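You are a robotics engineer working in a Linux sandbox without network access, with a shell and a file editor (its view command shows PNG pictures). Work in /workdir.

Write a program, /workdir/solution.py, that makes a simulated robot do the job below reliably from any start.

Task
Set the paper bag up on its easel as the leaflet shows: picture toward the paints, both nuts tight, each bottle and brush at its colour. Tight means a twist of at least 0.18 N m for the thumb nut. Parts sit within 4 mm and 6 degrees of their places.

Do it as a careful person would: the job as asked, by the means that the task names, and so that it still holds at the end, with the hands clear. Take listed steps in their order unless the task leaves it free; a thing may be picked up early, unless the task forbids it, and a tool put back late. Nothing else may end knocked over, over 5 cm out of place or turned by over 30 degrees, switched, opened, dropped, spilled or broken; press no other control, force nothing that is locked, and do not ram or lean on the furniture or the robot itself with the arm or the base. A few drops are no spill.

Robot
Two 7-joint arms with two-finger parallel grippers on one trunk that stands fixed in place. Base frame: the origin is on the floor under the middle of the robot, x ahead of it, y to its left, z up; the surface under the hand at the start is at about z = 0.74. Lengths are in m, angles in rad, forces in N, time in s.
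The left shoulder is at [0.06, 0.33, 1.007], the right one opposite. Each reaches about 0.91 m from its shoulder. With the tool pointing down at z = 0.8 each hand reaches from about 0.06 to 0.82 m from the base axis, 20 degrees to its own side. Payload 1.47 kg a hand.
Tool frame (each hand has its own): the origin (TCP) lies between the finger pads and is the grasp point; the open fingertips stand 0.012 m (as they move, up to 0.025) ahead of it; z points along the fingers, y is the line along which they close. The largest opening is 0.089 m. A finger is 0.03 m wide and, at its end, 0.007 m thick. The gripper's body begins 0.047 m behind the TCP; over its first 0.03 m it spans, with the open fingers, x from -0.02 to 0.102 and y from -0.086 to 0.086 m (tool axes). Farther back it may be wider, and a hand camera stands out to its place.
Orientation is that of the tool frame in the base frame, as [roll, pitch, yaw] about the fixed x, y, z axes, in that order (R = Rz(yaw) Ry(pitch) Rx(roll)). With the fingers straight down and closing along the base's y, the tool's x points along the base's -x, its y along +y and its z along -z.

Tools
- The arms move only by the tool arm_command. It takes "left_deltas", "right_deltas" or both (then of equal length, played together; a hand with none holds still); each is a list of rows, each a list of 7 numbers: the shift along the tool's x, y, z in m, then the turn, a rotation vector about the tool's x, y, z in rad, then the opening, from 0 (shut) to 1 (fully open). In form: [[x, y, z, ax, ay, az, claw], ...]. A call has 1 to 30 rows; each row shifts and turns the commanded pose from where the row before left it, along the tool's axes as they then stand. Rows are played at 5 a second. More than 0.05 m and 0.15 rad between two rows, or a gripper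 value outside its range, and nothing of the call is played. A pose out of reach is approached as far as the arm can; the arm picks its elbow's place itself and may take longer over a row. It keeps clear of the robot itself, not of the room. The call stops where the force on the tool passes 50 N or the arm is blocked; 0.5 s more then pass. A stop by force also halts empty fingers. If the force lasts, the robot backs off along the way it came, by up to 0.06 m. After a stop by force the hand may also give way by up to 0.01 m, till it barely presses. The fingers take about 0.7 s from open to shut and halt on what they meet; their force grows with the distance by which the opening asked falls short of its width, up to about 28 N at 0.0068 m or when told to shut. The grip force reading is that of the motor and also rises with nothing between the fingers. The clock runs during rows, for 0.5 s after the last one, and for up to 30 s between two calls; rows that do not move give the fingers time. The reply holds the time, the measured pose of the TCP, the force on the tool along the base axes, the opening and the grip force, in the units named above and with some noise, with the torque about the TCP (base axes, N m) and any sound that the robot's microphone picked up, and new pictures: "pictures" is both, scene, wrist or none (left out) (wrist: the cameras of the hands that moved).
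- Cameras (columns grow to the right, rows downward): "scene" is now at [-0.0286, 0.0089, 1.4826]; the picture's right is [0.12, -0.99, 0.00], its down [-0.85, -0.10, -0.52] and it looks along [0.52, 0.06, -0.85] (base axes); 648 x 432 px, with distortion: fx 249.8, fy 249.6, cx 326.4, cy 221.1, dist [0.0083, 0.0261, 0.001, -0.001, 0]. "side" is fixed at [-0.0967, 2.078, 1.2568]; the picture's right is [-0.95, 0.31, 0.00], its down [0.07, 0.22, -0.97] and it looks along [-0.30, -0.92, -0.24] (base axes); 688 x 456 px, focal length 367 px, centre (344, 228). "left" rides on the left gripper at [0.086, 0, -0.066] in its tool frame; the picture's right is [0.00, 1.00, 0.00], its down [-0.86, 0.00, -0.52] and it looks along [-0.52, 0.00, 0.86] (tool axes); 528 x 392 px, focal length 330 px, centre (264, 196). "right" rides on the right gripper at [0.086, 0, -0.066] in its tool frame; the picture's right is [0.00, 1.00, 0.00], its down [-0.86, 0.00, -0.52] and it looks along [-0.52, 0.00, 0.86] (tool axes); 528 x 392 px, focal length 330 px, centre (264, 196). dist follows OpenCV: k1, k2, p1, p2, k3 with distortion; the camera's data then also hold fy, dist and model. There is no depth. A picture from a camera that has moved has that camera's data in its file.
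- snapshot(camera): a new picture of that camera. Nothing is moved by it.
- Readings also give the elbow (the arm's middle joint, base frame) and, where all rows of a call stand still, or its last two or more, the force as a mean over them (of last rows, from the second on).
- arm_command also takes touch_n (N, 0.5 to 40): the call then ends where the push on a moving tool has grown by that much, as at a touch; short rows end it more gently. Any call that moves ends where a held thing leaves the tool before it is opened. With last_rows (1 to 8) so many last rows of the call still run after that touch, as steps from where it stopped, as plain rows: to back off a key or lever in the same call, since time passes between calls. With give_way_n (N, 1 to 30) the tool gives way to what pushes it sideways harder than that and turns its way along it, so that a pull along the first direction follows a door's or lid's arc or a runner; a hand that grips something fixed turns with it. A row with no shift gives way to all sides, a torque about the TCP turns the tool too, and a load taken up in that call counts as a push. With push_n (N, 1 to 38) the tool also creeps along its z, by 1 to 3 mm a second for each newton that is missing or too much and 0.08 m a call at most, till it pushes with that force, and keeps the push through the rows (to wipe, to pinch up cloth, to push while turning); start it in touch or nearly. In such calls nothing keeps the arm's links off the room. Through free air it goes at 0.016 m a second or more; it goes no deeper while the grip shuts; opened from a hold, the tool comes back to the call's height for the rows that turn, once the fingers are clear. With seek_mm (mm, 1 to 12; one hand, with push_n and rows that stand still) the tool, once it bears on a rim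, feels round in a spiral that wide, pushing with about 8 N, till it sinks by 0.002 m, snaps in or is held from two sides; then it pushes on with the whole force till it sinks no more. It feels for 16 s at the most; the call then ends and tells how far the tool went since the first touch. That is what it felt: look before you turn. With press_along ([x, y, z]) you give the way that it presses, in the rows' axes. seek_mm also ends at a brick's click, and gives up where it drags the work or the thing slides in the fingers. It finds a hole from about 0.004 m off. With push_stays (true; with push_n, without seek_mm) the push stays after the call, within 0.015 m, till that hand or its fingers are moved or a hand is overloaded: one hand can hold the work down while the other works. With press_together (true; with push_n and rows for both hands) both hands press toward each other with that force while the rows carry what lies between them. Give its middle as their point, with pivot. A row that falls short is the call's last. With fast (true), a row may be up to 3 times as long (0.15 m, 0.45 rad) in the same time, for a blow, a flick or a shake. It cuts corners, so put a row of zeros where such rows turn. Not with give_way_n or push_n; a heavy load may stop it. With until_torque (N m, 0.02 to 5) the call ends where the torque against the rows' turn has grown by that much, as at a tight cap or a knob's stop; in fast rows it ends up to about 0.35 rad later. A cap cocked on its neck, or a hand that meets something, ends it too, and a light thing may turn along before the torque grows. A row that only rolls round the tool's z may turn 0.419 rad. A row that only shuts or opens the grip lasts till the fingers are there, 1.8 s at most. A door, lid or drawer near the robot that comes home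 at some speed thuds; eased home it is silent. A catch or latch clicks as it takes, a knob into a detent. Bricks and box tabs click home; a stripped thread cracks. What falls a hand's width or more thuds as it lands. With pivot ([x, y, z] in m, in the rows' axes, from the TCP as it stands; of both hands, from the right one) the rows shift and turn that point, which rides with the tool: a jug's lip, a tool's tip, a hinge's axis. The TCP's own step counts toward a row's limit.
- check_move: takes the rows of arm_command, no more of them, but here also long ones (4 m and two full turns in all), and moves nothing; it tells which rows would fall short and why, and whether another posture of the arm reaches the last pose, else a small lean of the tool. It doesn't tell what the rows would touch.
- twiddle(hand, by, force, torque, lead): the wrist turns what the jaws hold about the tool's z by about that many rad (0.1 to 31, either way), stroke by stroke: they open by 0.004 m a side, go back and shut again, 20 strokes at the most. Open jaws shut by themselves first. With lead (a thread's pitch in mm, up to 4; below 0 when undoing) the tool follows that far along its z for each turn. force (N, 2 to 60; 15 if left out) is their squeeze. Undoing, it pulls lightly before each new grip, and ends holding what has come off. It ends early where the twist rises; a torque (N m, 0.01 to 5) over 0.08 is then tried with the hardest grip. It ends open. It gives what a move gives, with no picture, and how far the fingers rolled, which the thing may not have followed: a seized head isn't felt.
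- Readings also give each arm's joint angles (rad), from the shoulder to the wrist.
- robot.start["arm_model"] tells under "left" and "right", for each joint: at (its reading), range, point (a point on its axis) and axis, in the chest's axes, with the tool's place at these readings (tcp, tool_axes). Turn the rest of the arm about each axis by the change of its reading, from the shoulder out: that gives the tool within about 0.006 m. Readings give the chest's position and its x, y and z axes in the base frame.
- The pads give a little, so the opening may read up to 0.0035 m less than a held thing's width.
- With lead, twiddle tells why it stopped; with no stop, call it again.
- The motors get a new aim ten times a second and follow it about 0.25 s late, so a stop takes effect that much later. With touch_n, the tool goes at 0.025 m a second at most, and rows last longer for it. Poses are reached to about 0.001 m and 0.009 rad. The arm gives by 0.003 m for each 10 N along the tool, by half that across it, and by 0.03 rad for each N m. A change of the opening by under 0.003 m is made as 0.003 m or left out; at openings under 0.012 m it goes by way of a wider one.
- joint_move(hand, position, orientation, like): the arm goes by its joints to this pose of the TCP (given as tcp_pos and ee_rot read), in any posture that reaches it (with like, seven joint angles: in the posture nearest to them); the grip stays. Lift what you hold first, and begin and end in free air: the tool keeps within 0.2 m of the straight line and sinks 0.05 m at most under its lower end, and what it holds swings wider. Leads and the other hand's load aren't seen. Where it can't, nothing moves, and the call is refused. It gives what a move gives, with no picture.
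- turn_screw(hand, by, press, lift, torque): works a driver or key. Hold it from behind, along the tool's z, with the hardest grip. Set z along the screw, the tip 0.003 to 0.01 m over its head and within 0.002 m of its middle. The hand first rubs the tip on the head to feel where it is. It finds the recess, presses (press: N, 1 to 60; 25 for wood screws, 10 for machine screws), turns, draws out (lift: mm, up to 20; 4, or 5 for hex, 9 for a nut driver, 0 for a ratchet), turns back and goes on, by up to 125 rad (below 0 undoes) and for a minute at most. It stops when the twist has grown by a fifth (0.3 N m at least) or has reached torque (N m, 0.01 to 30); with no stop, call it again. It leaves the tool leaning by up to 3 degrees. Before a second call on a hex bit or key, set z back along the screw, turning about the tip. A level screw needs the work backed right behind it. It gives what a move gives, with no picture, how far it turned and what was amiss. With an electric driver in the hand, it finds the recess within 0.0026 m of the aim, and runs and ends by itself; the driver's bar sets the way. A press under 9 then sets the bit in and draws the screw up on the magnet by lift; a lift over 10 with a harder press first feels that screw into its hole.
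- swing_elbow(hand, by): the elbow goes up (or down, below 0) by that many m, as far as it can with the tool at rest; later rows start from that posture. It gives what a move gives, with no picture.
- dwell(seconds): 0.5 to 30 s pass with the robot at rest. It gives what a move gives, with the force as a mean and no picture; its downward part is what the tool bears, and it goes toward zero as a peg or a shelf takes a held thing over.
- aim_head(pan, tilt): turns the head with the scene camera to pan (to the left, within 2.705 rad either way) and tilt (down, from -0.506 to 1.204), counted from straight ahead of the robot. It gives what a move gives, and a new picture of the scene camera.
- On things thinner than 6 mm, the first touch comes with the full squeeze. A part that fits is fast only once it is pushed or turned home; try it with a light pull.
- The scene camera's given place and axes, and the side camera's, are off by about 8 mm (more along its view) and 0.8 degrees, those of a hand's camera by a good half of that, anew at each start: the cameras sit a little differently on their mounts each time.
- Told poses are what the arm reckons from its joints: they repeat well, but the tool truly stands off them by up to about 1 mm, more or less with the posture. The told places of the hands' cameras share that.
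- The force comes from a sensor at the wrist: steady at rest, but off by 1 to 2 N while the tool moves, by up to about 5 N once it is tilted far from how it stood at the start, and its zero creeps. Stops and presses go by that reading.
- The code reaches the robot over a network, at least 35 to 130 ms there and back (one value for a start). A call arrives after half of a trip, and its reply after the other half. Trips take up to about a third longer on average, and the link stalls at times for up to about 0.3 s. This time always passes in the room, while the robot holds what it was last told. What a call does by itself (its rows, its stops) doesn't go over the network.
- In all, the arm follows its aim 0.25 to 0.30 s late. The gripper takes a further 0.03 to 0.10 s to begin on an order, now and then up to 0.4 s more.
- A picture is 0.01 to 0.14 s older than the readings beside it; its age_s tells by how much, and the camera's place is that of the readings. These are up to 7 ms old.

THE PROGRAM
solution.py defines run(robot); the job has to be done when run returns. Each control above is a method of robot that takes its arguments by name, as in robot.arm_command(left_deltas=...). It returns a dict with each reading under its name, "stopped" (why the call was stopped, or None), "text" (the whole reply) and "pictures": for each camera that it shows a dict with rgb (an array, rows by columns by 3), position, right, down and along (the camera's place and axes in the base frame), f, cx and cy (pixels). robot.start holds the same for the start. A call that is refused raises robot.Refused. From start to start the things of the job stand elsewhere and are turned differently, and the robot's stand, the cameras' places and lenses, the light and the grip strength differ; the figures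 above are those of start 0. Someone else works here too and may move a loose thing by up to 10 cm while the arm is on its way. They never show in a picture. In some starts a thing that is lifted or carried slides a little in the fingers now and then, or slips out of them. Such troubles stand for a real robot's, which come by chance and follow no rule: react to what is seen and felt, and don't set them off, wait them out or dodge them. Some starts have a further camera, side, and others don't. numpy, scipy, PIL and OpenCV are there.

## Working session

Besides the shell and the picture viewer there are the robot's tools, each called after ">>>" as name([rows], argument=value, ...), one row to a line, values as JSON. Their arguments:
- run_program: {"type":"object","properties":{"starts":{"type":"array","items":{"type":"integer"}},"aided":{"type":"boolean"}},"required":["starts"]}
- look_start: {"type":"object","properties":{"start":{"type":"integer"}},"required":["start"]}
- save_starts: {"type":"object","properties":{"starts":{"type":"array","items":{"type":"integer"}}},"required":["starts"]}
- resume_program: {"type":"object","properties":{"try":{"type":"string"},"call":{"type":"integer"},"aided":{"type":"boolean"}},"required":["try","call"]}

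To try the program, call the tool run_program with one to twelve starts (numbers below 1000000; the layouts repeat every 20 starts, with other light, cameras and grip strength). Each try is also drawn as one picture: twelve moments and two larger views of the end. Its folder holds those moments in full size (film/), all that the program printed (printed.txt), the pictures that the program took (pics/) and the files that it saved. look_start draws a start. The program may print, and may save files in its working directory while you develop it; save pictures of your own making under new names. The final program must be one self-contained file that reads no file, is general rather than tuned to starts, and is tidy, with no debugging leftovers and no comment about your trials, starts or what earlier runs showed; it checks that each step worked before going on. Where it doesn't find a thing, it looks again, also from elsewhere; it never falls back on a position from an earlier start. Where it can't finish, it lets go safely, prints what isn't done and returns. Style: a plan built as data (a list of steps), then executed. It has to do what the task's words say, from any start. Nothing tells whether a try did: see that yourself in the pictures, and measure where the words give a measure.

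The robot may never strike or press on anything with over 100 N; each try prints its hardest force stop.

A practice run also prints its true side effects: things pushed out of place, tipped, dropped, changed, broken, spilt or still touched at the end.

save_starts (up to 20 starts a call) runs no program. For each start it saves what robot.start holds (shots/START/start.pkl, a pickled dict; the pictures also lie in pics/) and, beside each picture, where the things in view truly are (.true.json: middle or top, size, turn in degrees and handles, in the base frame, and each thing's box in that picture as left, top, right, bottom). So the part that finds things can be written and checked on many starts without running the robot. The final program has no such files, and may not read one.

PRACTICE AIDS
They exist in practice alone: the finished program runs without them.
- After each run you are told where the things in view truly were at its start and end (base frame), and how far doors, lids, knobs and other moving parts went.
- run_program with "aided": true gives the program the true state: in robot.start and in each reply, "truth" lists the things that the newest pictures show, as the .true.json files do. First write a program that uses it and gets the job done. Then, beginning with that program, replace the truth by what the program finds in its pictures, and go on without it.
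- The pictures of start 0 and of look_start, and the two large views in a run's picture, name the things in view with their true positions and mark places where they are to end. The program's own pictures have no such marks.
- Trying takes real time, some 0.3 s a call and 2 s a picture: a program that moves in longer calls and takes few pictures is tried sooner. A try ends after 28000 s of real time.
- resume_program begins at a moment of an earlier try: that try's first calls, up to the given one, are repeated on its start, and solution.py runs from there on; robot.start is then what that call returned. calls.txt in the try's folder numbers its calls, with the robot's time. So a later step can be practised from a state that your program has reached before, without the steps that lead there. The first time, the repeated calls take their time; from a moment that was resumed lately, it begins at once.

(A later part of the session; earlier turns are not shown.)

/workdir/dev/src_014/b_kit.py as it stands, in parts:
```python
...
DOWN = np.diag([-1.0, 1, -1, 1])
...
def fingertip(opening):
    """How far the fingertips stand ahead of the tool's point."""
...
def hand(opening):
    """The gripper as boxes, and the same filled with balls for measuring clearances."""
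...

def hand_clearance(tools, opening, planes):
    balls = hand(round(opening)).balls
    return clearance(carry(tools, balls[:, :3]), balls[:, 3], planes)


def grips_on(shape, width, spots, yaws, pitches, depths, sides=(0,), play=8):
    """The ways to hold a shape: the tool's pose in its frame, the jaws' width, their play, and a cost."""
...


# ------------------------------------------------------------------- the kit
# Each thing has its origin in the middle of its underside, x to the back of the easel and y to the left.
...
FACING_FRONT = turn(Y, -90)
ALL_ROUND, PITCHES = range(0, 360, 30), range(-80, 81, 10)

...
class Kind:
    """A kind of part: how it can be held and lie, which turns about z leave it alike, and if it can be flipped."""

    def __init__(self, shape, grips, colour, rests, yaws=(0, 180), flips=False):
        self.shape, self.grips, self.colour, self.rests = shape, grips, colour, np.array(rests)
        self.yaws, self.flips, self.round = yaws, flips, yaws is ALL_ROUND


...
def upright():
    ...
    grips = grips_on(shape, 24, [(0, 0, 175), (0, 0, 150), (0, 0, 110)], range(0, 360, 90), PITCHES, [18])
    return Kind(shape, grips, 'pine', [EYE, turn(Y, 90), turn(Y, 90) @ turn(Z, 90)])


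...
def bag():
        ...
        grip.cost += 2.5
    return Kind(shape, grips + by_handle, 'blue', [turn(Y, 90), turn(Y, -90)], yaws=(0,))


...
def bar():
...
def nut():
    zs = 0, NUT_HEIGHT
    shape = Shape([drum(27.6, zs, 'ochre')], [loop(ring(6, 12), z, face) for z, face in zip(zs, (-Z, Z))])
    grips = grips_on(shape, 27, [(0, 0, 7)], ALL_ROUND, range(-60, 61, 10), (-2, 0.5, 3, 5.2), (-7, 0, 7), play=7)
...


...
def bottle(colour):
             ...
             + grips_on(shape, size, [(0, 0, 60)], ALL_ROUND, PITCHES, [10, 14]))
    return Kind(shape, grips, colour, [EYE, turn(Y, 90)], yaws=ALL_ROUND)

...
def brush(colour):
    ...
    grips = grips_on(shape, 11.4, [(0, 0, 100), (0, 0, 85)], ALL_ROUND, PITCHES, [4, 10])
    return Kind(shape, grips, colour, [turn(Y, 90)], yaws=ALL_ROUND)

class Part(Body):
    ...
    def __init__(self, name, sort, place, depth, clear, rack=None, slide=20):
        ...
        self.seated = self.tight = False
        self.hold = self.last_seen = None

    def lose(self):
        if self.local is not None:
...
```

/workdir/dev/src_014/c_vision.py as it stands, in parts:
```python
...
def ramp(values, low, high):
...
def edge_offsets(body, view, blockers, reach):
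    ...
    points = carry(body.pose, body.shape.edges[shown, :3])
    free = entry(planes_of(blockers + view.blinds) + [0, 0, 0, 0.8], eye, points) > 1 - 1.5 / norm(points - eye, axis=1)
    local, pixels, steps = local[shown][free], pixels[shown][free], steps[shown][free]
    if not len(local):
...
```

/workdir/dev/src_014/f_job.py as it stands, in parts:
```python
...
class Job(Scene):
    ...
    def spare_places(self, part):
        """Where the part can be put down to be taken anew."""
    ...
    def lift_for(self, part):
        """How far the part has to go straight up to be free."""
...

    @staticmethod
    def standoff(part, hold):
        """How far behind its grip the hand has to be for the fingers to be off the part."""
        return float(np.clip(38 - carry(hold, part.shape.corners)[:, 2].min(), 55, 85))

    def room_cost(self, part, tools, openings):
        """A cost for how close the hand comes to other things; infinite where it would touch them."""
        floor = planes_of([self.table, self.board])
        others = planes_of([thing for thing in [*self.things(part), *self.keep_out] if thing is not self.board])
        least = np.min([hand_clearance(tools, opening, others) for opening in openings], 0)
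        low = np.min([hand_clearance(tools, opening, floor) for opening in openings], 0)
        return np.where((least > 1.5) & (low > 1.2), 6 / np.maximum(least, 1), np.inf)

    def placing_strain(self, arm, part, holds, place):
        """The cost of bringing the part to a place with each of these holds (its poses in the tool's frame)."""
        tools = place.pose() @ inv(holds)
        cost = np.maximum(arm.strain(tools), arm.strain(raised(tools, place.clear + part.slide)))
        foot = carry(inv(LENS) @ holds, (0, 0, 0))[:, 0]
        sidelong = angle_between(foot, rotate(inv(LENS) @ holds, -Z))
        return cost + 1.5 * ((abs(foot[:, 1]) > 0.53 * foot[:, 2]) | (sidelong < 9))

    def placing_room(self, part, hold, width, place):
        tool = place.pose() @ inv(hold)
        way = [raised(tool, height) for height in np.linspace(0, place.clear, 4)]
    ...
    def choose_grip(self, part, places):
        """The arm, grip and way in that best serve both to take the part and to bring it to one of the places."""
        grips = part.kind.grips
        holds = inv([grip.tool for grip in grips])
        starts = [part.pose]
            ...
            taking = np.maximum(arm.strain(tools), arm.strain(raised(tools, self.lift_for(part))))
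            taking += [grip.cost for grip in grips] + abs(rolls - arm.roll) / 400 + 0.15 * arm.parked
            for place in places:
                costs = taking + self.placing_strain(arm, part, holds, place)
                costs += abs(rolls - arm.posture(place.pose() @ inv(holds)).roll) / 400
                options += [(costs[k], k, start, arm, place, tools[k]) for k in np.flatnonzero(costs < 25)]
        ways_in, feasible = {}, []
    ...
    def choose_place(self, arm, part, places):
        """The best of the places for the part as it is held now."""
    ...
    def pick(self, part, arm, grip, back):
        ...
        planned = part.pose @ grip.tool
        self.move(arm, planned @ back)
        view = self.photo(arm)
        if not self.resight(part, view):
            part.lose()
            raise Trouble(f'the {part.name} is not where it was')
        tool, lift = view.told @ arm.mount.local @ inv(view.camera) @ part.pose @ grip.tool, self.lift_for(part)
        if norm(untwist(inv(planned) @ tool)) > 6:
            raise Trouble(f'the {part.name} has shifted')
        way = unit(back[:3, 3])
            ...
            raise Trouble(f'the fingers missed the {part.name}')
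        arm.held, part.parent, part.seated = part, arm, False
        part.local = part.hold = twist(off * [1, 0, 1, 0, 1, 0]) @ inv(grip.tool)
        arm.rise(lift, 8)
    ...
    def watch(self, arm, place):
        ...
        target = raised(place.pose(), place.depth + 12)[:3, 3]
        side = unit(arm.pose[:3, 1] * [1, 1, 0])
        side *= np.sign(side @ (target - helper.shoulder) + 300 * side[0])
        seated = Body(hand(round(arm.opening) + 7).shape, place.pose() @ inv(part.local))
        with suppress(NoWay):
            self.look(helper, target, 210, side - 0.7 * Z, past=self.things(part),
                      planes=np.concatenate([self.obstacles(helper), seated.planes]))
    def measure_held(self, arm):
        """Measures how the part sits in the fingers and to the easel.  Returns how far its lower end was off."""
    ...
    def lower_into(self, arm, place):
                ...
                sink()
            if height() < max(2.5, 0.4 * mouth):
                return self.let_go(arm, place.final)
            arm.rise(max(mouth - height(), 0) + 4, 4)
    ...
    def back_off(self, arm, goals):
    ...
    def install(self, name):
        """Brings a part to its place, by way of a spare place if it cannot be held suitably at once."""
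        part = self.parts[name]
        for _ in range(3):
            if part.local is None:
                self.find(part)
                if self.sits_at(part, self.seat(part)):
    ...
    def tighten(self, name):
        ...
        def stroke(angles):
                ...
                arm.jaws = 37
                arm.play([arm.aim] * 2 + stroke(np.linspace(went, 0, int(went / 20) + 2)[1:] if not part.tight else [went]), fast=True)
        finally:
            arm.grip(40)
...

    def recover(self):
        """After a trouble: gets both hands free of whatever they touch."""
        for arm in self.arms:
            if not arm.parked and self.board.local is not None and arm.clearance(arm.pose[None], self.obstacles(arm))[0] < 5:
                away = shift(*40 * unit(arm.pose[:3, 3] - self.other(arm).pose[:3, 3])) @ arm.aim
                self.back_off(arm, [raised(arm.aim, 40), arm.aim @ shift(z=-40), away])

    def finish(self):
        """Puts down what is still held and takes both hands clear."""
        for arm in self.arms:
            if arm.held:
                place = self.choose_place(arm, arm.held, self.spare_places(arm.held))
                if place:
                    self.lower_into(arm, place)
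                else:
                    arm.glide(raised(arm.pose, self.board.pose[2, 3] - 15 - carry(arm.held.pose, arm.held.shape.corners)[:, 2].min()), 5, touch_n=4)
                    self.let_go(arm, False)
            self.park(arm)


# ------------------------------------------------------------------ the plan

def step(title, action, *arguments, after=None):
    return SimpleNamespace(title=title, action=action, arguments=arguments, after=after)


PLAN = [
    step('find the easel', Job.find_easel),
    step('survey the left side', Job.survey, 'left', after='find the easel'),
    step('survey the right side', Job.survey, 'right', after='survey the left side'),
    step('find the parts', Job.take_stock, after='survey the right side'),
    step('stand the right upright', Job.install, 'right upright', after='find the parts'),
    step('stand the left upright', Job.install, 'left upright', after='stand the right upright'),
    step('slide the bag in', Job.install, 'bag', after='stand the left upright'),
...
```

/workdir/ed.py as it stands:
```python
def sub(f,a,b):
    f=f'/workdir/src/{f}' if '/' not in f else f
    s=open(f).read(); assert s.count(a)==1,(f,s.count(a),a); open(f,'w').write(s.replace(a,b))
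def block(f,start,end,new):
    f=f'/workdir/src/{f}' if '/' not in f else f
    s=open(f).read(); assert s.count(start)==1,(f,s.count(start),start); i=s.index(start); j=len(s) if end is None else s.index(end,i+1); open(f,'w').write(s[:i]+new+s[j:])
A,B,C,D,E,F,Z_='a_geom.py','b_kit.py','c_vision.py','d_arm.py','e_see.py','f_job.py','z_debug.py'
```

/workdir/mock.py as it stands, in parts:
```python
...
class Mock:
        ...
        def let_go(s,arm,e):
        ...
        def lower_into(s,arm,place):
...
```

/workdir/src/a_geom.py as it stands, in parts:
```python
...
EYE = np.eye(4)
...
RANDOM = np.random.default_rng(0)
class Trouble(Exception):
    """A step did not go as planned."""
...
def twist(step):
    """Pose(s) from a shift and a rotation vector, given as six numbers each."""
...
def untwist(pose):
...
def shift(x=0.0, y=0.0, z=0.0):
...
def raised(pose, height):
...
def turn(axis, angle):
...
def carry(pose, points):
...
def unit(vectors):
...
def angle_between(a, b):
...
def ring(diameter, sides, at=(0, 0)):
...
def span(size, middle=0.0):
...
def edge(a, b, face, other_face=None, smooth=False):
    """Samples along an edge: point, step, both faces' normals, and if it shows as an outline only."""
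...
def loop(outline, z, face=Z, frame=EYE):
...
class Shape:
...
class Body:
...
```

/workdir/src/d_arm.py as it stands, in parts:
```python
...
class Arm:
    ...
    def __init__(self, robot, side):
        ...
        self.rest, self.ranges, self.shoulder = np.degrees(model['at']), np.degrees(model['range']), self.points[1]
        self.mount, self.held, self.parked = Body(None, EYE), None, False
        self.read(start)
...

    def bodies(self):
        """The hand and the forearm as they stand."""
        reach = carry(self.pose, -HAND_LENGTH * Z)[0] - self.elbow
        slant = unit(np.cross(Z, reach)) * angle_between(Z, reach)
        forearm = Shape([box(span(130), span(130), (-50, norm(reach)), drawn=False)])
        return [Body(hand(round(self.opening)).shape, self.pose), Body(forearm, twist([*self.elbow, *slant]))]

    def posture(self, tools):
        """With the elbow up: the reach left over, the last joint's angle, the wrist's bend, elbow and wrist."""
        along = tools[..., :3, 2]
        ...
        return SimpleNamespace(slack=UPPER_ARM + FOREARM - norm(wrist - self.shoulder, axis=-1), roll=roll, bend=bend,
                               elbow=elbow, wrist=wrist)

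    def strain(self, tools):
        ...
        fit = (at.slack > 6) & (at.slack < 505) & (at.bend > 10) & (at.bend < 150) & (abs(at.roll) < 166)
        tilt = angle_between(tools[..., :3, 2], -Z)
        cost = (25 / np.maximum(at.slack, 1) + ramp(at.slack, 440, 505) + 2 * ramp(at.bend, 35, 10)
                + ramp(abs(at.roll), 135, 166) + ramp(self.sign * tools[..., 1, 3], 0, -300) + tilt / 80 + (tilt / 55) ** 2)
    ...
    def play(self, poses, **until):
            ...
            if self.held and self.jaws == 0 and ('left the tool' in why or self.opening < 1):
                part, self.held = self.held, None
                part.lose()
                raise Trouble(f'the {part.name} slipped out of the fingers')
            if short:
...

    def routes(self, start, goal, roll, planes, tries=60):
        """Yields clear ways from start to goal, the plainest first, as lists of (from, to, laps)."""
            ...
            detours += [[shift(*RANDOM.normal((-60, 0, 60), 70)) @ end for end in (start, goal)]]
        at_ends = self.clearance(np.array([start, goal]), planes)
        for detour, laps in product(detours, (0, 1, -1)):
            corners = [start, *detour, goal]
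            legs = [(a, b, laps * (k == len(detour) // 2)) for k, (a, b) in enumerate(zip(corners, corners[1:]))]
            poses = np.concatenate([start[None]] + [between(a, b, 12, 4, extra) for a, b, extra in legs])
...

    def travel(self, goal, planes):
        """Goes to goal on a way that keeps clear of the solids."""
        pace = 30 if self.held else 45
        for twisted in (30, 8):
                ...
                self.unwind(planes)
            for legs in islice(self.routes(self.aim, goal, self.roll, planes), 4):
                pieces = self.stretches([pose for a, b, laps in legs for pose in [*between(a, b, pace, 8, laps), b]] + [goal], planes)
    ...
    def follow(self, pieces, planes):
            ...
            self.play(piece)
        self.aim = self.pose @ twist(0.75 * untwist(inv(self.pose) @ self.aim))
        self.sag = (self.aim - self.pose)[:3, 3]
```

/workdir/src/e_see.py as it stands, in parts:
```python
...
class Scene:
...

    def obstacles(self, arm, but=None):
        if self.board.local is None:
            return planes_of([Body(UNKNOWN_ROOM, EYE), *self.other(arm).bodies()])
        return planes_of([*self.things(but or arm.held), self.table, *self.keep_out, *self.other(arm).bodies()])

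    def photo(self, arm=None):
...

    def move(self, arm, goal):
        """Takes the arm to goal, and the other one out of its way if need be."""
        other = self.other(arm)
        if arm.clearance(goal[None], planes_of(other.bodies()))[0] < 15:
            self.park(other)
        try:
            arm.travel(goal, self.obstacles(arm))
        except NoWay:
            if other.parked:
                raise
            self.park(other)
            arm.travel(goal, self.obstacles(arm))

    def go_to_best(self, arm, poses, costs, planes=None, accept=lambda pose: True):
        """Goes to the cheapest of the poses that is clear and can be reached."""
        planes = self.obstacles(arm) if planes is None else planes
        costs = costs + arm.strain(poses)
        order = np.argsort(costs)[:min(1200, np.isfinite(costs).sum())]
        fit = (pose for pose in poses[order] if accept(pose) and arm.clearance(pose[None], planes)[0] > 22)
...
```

```bash
cd /workdir; cp -r src dev/src_015; python - <<'E'
from ed import *
# ---- kit
block(B,"def grips_on(","# ------------------------------------------------------------------- the kit",'''def grips_on(shape, width, spots, yaws, pitches, depths, sides=(0,), play=8, lying=False):
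    """The ways to hold a shape: the tool's pose in its frame, the jaws' width, their play, and a cost.

    depths tell how far the fingertips go past a spot; for a lying shape, how far their lowest corner goes below it.
    """
    ways = np.array(list(product(range(len(spots)), yaws, pitches, depths, sides)), float)
    spot, none = np.array(spots, float)[ways[:, 0].astype(int)], np.zeros(len(ways))
    if lying:
        slant = np.radians(ways[:, 2])
        ways[:, 3] = (ways[:, 3] - abs((15 + ways[:, 4] * np.sign(slant)) * np.cos(slant))) / abs(np.sin(slant))
    tools = (twist(np.c_[spot, none, none, ways[:, 1]]) @ twist(np.c_[none, none, none, none, -ways[:, 2], none])
             @ DOWN @ twist(np.c_[ways[:, 4], none, ways[:, 3] - fingertip(width), none, none, none]))
    pad = np.array(list(product(np.arange(-14, 15, 2), [width / 2 - 1], fingertip(width) - np.arange(0.5, 38, 1))))
    area = 2.0 * (gaps(shape.planes, carry(tools, pad)).min(-1) < 0).sum(-1)
    fit = (area >= (8 if lying else 40)) & (hand_clearance(tools, width + 2 * play, shape.planes) > min(play, 4) - 1)
    cost = 120 / area.clip(25, 200) + norm(spot[:, :2], axis=1) / 60 + abs(ways[:, 4]) / 20 + 4 / play + lying
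    return [SimpleNamespace(tool=tool, width=width, play=play, cost=price, lying=lying)
            for tool, price in zip(tools[fit], cost[fit])]


''')
sub(B,"ALL_ROUND, PITCHES = range(0, 360, 30), range(-80, 81, 10)","ALL_ROUND, PITCHES, STEEP = range(0, 360, 30), range(-80, 81, 10), (40, 50, 60, 70, 80, 90)")
sub(B,"""    def __init__(self, shape, grips, colour, rests, yaws=(0, 180), flips=False):
        self.shape, self.grips, self.colour, self.rests = shape, grips, colour, np.array(rests)
""","""    def __init__(self, shape, grips, colour, rests, yaws=(0, 180), flips=False, lookalikes=()):
        self.shape, self.grips, self.colour, self.rests = shape, grips, colour, np.array(rests)
        self.lookalikes = lookalikes
""")
sub(B,"""    return Kind(shape, grips, 'pine', [EYE, turn(Y, 90), turn(Y, 90) @ turn(Z, 90)])""",
"""    for play in (8, 3):
        grips += grips_on(shape, 24, [(0, 0, z) for z in (175, 140, 105, 75)], range(0, 360, 90), STEEP, [9], play=play, lying=True)
    ends = shift(z=top) @ turn(Y, 180)
    return Kind(shape, grips, 'pine', [turn(Y, 90), turn(Y, 90) @ turn(Z, 90)], lookalikes=[turn(Z, 90), ends, ends @ turn(Z, 90)])""")
sub(B,"""    return Kind(shape, grips + by_handle, 'blue', [turn(Y, 90), turn(Y, -90)], yaws=(0,))""",
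"""    for play in (8, 3):
        grips += grips_on(shape, 59, [(0, 0, 182)], (0, 180), (60, 70, 80, 90), [1], play=play, lying=True)
    return Kind(shape, grips + by_handle, 'blue', [turn(Y, 90), turn(Y, -90)], yaws=(0,), lookalikes=[turn(Z, 180)])""")
sub(B,"loop(ring(6, 12), z, face)","loop(ring(6.7, 12), z, face)")
sub(B,"""    return Kind(shape, grips, colour, [EYE, turn(Y, 90)], yaws=ALL_ROUND)""","""    grips += grips_on(shape, size, [(0, 0, 60), (0, 0, 45)], (180,), STEEP, [7], (0, 7), play=3, lying=True)
    return Kind(shape, grips, colour, [EYE, turn(Y, 90)], yaws=ALL_ROUND)""")
sub(B,"""    return Kind(shape, grips, colour, [turn(Y, 90)], yaws=ALL_ROUND)""","""    for play in (8, 3):
        grips += grips_on(shape, 11.4, [(0, 0, z) for z in (90, 70, 50)], (180,), STEEP, [4], play=play, lying=True)
    return Kind(shape, grips, colour, [turn(Y, 90)], yaws=ALL_ROUND)""")
sub(B,"        self.hold = self.last_seen = None\n","        self.hold = self.last_seen = None\n        self.failed_grips = []\n")
# ---- vision
sub(C,"""    free = entry(planes_of(blockers + view.blinds) + [0, 0, 0, 0.8], eye, points) > 1 - 1.5 / norm(points - eye, axis=1)
""","""    solids = np.concatenate([planes_of(blockers) + [0, 0, 0, 0.8], planes_of(view.blinds) - [0, 0, 0, 1]])
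    free = entry(solids, eye, points) > 1 - 1.5 / norm(points - eye, axis=1)
""")
# ---- arm
block(D,"    def bodies(self):","    def posture(self",'''    def bodies(self):
        """The hand, the forearm, the upper arm and its stand, as they are now."""
        limbs = [Body(hand(round(self.opening)).shape, self.pose)]
        for a, b in pairwise([carry(self.pose, -HAND_LENGTH * Z)[0], self.elbow, self.shoulder, self.shoulder - 300 * Z]):
            slant = unit(np.cross(Z, a - b) + 1e-6 * X) * angle_between(Z, a - b)
            limbs.append(Body(Shape([box(span(130), span(130), (-50, norm(a - b)), drawn=False)]), twist([*b, *slant])))
        return limbs

''')
sub(D,"""        tilt = angle_between(tools[..., :3, 2], -Z)
""","""        for point, pillar in product((at.wrist, at.hub, tools[..., :3, 3]), (0 * X, self.shoulder * [1, -1, 0])):
            fit &= norm((point - pillar)[..., :2], axis=-1) > 190
        tilt = angle_between(tools[..., :3, 2], -Z)
""")
sub(D,"elbow=elbow, wrist=wrist)","elbow=elbow, wrist=wrist, hub=hub)")
block(D,"    def routes(self","        at_ends =",'''    @staticmethod
    def detours(start, goal):
        """Lists of poses by way of which the hand may go from start to goal, the plainest first."""
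        top = max(start[2, 3], goal[2, 3])
        over = [[shift(-pull, 0, top + rise - end[2, 3]) @ end for end in (start, goal)]
                for pull, rise in sorted(product((0, 70, 150), (0, 25, 60, 110, 170, 240)), key=sum)]
        anyhow = [[shift(*RANDOM.normal((-60, 0, 60), 70)) @ end for end in (start, goal)] for _ in range(60)]
        return [[], *over, *anyhow]

    @staticmethod
    def low_detours(start, goal):
        """Such lists for a hand that stays low and rises only beside its goal."""
        besides = [shift(*aside) @ goal for reach in (0, 160, 280, 400) for aside in ring(reach, 8 if reach else 1)]
        return [[raised(start, lift), raised(beside, start[2, 3] + lift - goal[2, 3]), beside]
                for lift in (0, 35, 80) if start[2, 3] + lift < goal[2, 3] for beside in besides]

    def routes(self, goal, planes, risk):
        """Yields clear ways to goal as lists of (from, to, laps); if a risk is given, those with the least first."""
        start, roll, detours = self.aim, self.roll, self.detours(self.aim, goal)
        if risk:
            detours = sorted(detours + self.low_detours(start, goal), key=lambda detour: sum(
                risk(between(a, b, 20, 8)) for a, b in pairwise([start, *detour, goal])))
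''')
sub(D,"for k, (a, b) in enumerate(zip(corners, corners[1:]))]","for k, (a, b) in enumerate(pairwise(corners))]")
sub(D,"    def travel(self, goal, planes):","    def travel(self, goal, planes, risk=None):")
sub(D,"pace = 30 if self.held else 45","pace = 20 if self.held else 45")
sub(D,"self.routes(self.aim, goal, self.roll, planes)","self.routes(goal, planes, risk)")
sub(D,"""        self.aim = self.pose @ twist(0.75 * untwist(inv(self.pose) @ self.aim))
        self.sag = (self.aim - self.pose)[:3, 3]
""","""        self.forget_drift(0.25)

    def forget_drift(self, share):
        \"\"\"Takes this share of the gap between aim and pose for drift of the aim, and the rest for sag.\"\"\"
        self.aim = self.pose @ twist((1 - share) * untwist(inv(self.pose) @ self.aim))
        self.sag = (self.aim - self.pose)[:3, 3]
""")
sub(D,"""                part, self.held = self.held, None
                part.lose()
""","""                part, self.held, self.dropped = self.held, None, True
                part.lose()
""")
sub(D,"self.mount, self.held, self.parked = Body(None, EYE), None, False","self.mount, self.held, self.parked, self.dropped = Body(None, EYE), None, False, False")
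# ---- scene
sub(E,"""        return planes_of([*self.things(but or arm.held), self.table, *self.keep_out, *self.other(arm).bodies()])
""","""        lost = [Body(Shape([box(span(70), span(70), (0, part.shape.corners[:, 2].max() + 30), drawn=False)]),
                     shift(*part.last_seen[:2], self.board.pose[2, 3]))
                for part in self.parts.values() if part.local is None and part.last_seen is not None]
        return planes_of([*self.things(arm.held), *lost, self.table, *self.keep_out, *self.other(arm).bodies()])
""")
sub(E,"def obstacles(self, arm, but=None):","def obstacles(self, arm):")
block(E,"    def move(self, arm, goal):","    def go_to_best",'''    def move(self, arm, goal):
        """Takes the arm to goal, and the other one out of its way if need be.  A load is kept low and off the table's edge."""
        def risk(tools):
            x, y, height = carry(inv(self.board.pose) @ tools @ arm.held.local, arm.held.shape.middle)[:, 0].T
            return (height + 40) @ (1 + 3 * ramp(x, -40, -200) + ramp(x, 100, 200) + ramp(abs(y), 350, 500))

        other = self.other(arm)
        if arm.clearance(goal[None], planes_of(other.bodies()))[0] < 15:
            self.park(other)
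        try:
            arm.travel(goal, self.obstacles(arm), arm.held and risk)
        except NoWay:
            if other.parked:
                raise
            self.park(other)
            arm.travel(goal, self.obstacles(arm), arm.held and risk)

''')
# ---- job
sub(F,"""        grips = part.kind.grips
""","""        lies = part.pose[2, 2] < 0.8 and not part.kind.flips
        grips = [grip for grip in part.kind.grips if lies or not grip.lying]
""")
sub(F,"""            taking += [grip.cost for grip in grips] + abs(rolls - arm.roll) / 400 + 0.15 * arm.parked
""","""            taking += [grip.cost for grip in grips] + abs(rolls - arm.roll) / 400 + 0.15 * arm.parked
            for tried in (tool for by, tool in part.failed_grips if by is arm):
                taking += 3 * ramp(norm(untwist(inv(tried) @ tools), axis=1), 60, 20)
            taking[hand_clearance(tools, 30, planes_of([self.table, self.board]), step=9) < -5] = np.inf
""")
sub(B,"""def hand_clearance(tools, opening, planes):
    balls = hand(round(opening)).balls
""","""def hand_clearance(tools, opening, planes, step=1):
    balls = hand(round(opening)).balls[::step]
""")
sub(F,"""        self.move(arm, planned @ back)
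        view = self.photo(arm)
        if not self.resight(part, view):
            part.lose()
            raise Trouble(f'the {part.name} is not where it was')
        tool, lift = view.told @ arm.mount.local @ inv(view.camera) @ part.pose @ grip.tool, self.lift_for(part)
        if norm(untwist(inv(planned) @ tool)) > 6:
""","""        part.failed_grips.append((arm, planned))
        self.move(arm, planned @ back)
        view = self.photo(arm)
        if not self.resight(part, view):
            part.lose()
            raise Trouble(f'the {part.name} is not where it was')
        tool, lift = view.told @ arm.mount.local @ inv(view.camera) @ part.pose @ grip.tool, self.lift_for(part)
        if norm(untwist(inv(planned) @ tool)) > 6:
            part.failed_grips.pop()
""")
sub(F,"        arm.held, part.parent, part.seated = part, arm, False\n","        arm.held, part.parent, part.seated, part.failed_grips = part, arm, False, []\n")
sub(F,"""        side = unit(arm.pose[:3, 1] * [1, 1, 0])
""","""        between_fingers = part.kind is nut()
        side = unit(np.cross(arm.pose[:3, 1], Z) if between_fingers else arm.pose[:3, 1] * [1, 1, 0])
""")
sub(F,"side - 0.7 * Z, past","side - (0.45 if between_fingers else 0.7) * Z, past")
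sub(F,"""            if height() < max(2.5, 0.4 * mouth):
""","""            if 0 < mouth < 10 and height() < 2.5:
                self.measure_held(arm)
            if height() < max(2.5, 0.4 * mouth):
""")
sub(F,"""        part = self.parts[name]
        for _ in range(3):
""","""        part = self.parts[name]
        self.empty_hands(but=part)
        for _ in range(3):
""")
sub(F,"""                arm.play([arm.aim] * 2 + stroke(np.linspace(went, 0, int(went / 20) + 2)[1:] if not part.tight else [went]), fast=True)
""","""                if not part.tight:
                    arm.play([arm.aim] * 2 + stroke([*np.linspace(went, 0, int(went / 20) + 2)[1:], 0, 0]), fast=True)
                    arm.forget_drift(0.9)
""")
block(F,"    def recover(self):","# ------------------------------------------------------------------ the plan",'''    def recover(self):
        """After a trouble: gets both hands free of whatever they touch."""
        for arm in self.arms:
            if arm.dropped:
                arm.dropped = False
                arm.grip(50)
                self.back_off(arm, [raised(arm.aim, 70), arm.aim @ shift(z=-70)])
            elif not arm.parked and self.board.local is not None and arm.clearance(arm.pose[None], self.obstacles(arm))[0] < 5:
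                away = shift(*40 * unit(arm.pose[:3, 3] - self.other(arm).pose[:3, 3])) @ arm.aim
                self.back_off(arm, [raised(arm.aim, 40), arm.aim @ shift(z=-40), away])

    def empty_hands(self, but=None):
        """Puts down what is still held: at a spare place, or else right where it is."""
        for arm in self.arms:
            part = arm.held
            if part and part is not but:
                place = self.choose_place(arm, part, self.spare_places(part))
                with suppress(Trouble):
                    if place:
                        self.lower_into(arm, place)
                if arm.held:
                    arm.rise(self.board.pose[2, 3] - 15 - carry(part.pose, part.shape.corners)[:, 2].min(), 4, touch_n=4)
                    self.let_go(arm, False)
                part.lose()

    def finish(self):
        """Takes both hands clear, with nothing in them."""
        self.empty_hands()
        for arm in self.arms:
            self.park(arm)


''')
E
python - <<'E'
from dv import *
for k in (upright(),bag(),bar(),nut(),bottle('red'),brush('blue')):
    ly=[g for g in k.grips if g.lying]; print(len(k.grips),len(ly))
    for g in ly[:7]:
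        tips=carry(g.tool,[(x,0,fingertip(g.width)) for x in(-15,15)]); print('   ',g.tool[:3,2].round(2),g.tool[:3,0].round(2),tips.round(1).tolist(),round(g.cost,1))
E
```

```text
340 192
    [ 0.64  0.   -0.77] [-0.77  0.   -0.64] [[9.0, 0.0, 187.6], [-14.0, 0.0, 168.3]] 2.2
    [ 0.77  0.   -0.64] [-0.64  0.   -0.77] [[9.0, 0.0, 187.0], [-10.3, 0.0, 164.0]] 2.1
    [ 0.87  0.   -0.5 ] [-0.5   0.   -0.87] [[9.0, 0.0, 187.1], [-6.0, 0.0, 161.1]] 2.1
    [ 0.94  0.   -0.34] [-0.34  0.   -0.94] [[9.0, 0.0, 187.7], [-1.3, 0.0, 159.5]] 2.1
    [ 0.98  0.   -0.17] [-0.17  0.   -0.98] [[9.0, 0.0, 188.6], [3.8, 0.0, 159.1]] 2.1
    [ 1.  0. -0.] [-0.  0. -1.] [[9.0, 0.0, 190.0], [9.0, 0.0, 160.0]] 2.1
    [ 0.    0.64 -0.77] [-0.   -0.77 -0.64] [[0.0, 9.0, 187.6], [-0.0, -14.0, 168.3]] 2.1
464 4
    [ 0.98  0.   -0.17] [-0.17  0.   -0.98] [[1.0, 0.0, 197.1], [-4.2, 0.0, 167.5]] 6.3
    [-0.98  0.   -0.17] [ 0.17 -0.   -0.98] [[-1.0, 0.0, 197.1], [4.2, -0.0, 167.5]] 6.3
    [ 0.98  0.   -0.17] [-0.17  0.   -0.98] [[1.0, 0.0, 197.1], [-4.2, 0.0, 167.5]] 7.1
    [-0.98  0.   -0.17] [ 0.17 -0.   -0.98] [[-1.0, 0.0, 197.1], [4.2, -0.0, 167.5]] 7.1
926 0
1768 0
512 20
    [-0.64  0.   -0.77] [ 0.77 -0.   -0.64] [[-7.0, 0.0, 75.0], [16.0, -0.0, 55.7]] 4.5
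    [-0.77  0.   -0.64] [ 0.64 -0.   -0.77] [[-7.0, 0.0, 73.7], [12.3, -0.0, 50.7]] 3.8
    [-0.87  0.   -0.5 ] [ 0.5  -0.   -0.87] [[-7.0, 0.0, 73.3], [8.0, -0.0, 47.3]] 3.4
    [-0.87  0.   -0.5 ] [ 0.5  -0.   -0.87] [[0.0, 0.0, 69.2], [15.0, -0.0, 43.3]] 7.5
    [-0.94  0.   -0.34] [ 0.34 -0.   -0.94] [[-7.0, 0.0, 73.4], [3.3, -0.0, 45.2]] 3.1
    [-0.94  0.   -0.34] [ 0.34 -0.   -0.94] [[-2.2, 0.0, 67.7], [8.0, -0.0, 39.5]] 5.4
    [-0.98  0.   -0.17] [ 0.17 -0.   -0.98] [[-7.0, 0.0, 74.0], [-1.8, 0.0, 44.5]] 2.9
744 36
    [-0.64  0.   -0.77] [ 0.77 -0.   -0.64] [[-4.0, 0.0, 108.6], [19.0, -0.0, 89.3]] 5.8
    [-0.77  0.   -0.64] [ 0.64 -0.   -0.77] [[-4.0, 0.0, 106.2], [15.3, -0.0, 83.2]] 4.7
    [-0.87  0.   -0.5 ] [ 0.5  -0.   -0.87] [[-4.0, 0.0, 105.0], [11.0, -0.0, 79.0]] 3.8
    [-0.94  0.   -0.34] [ 0.34 -0.   -0.94] [[-4.0, 0.0, 104.5], [6.3, -0.0, 76.3]] 3.1
    [-0.98  0.   -0.17] [ 0.17 -0.   -0.98] [[-4.0, 0.0, 104.5], [1.2, -0.0, 75.0]] 2.4
    [-1.  0. -0.] [ 0. -0. -1.] [[-4.0, 0.0, 105.0], [-4.0, 0.0, 75.0]] 2.1
    [-0.64  0.   -0.77] [ 0.77 -0.   -0.64] [[-4.0, 0.0, 88.6], [19.0, -0.0, 69.3]] 3.6
```

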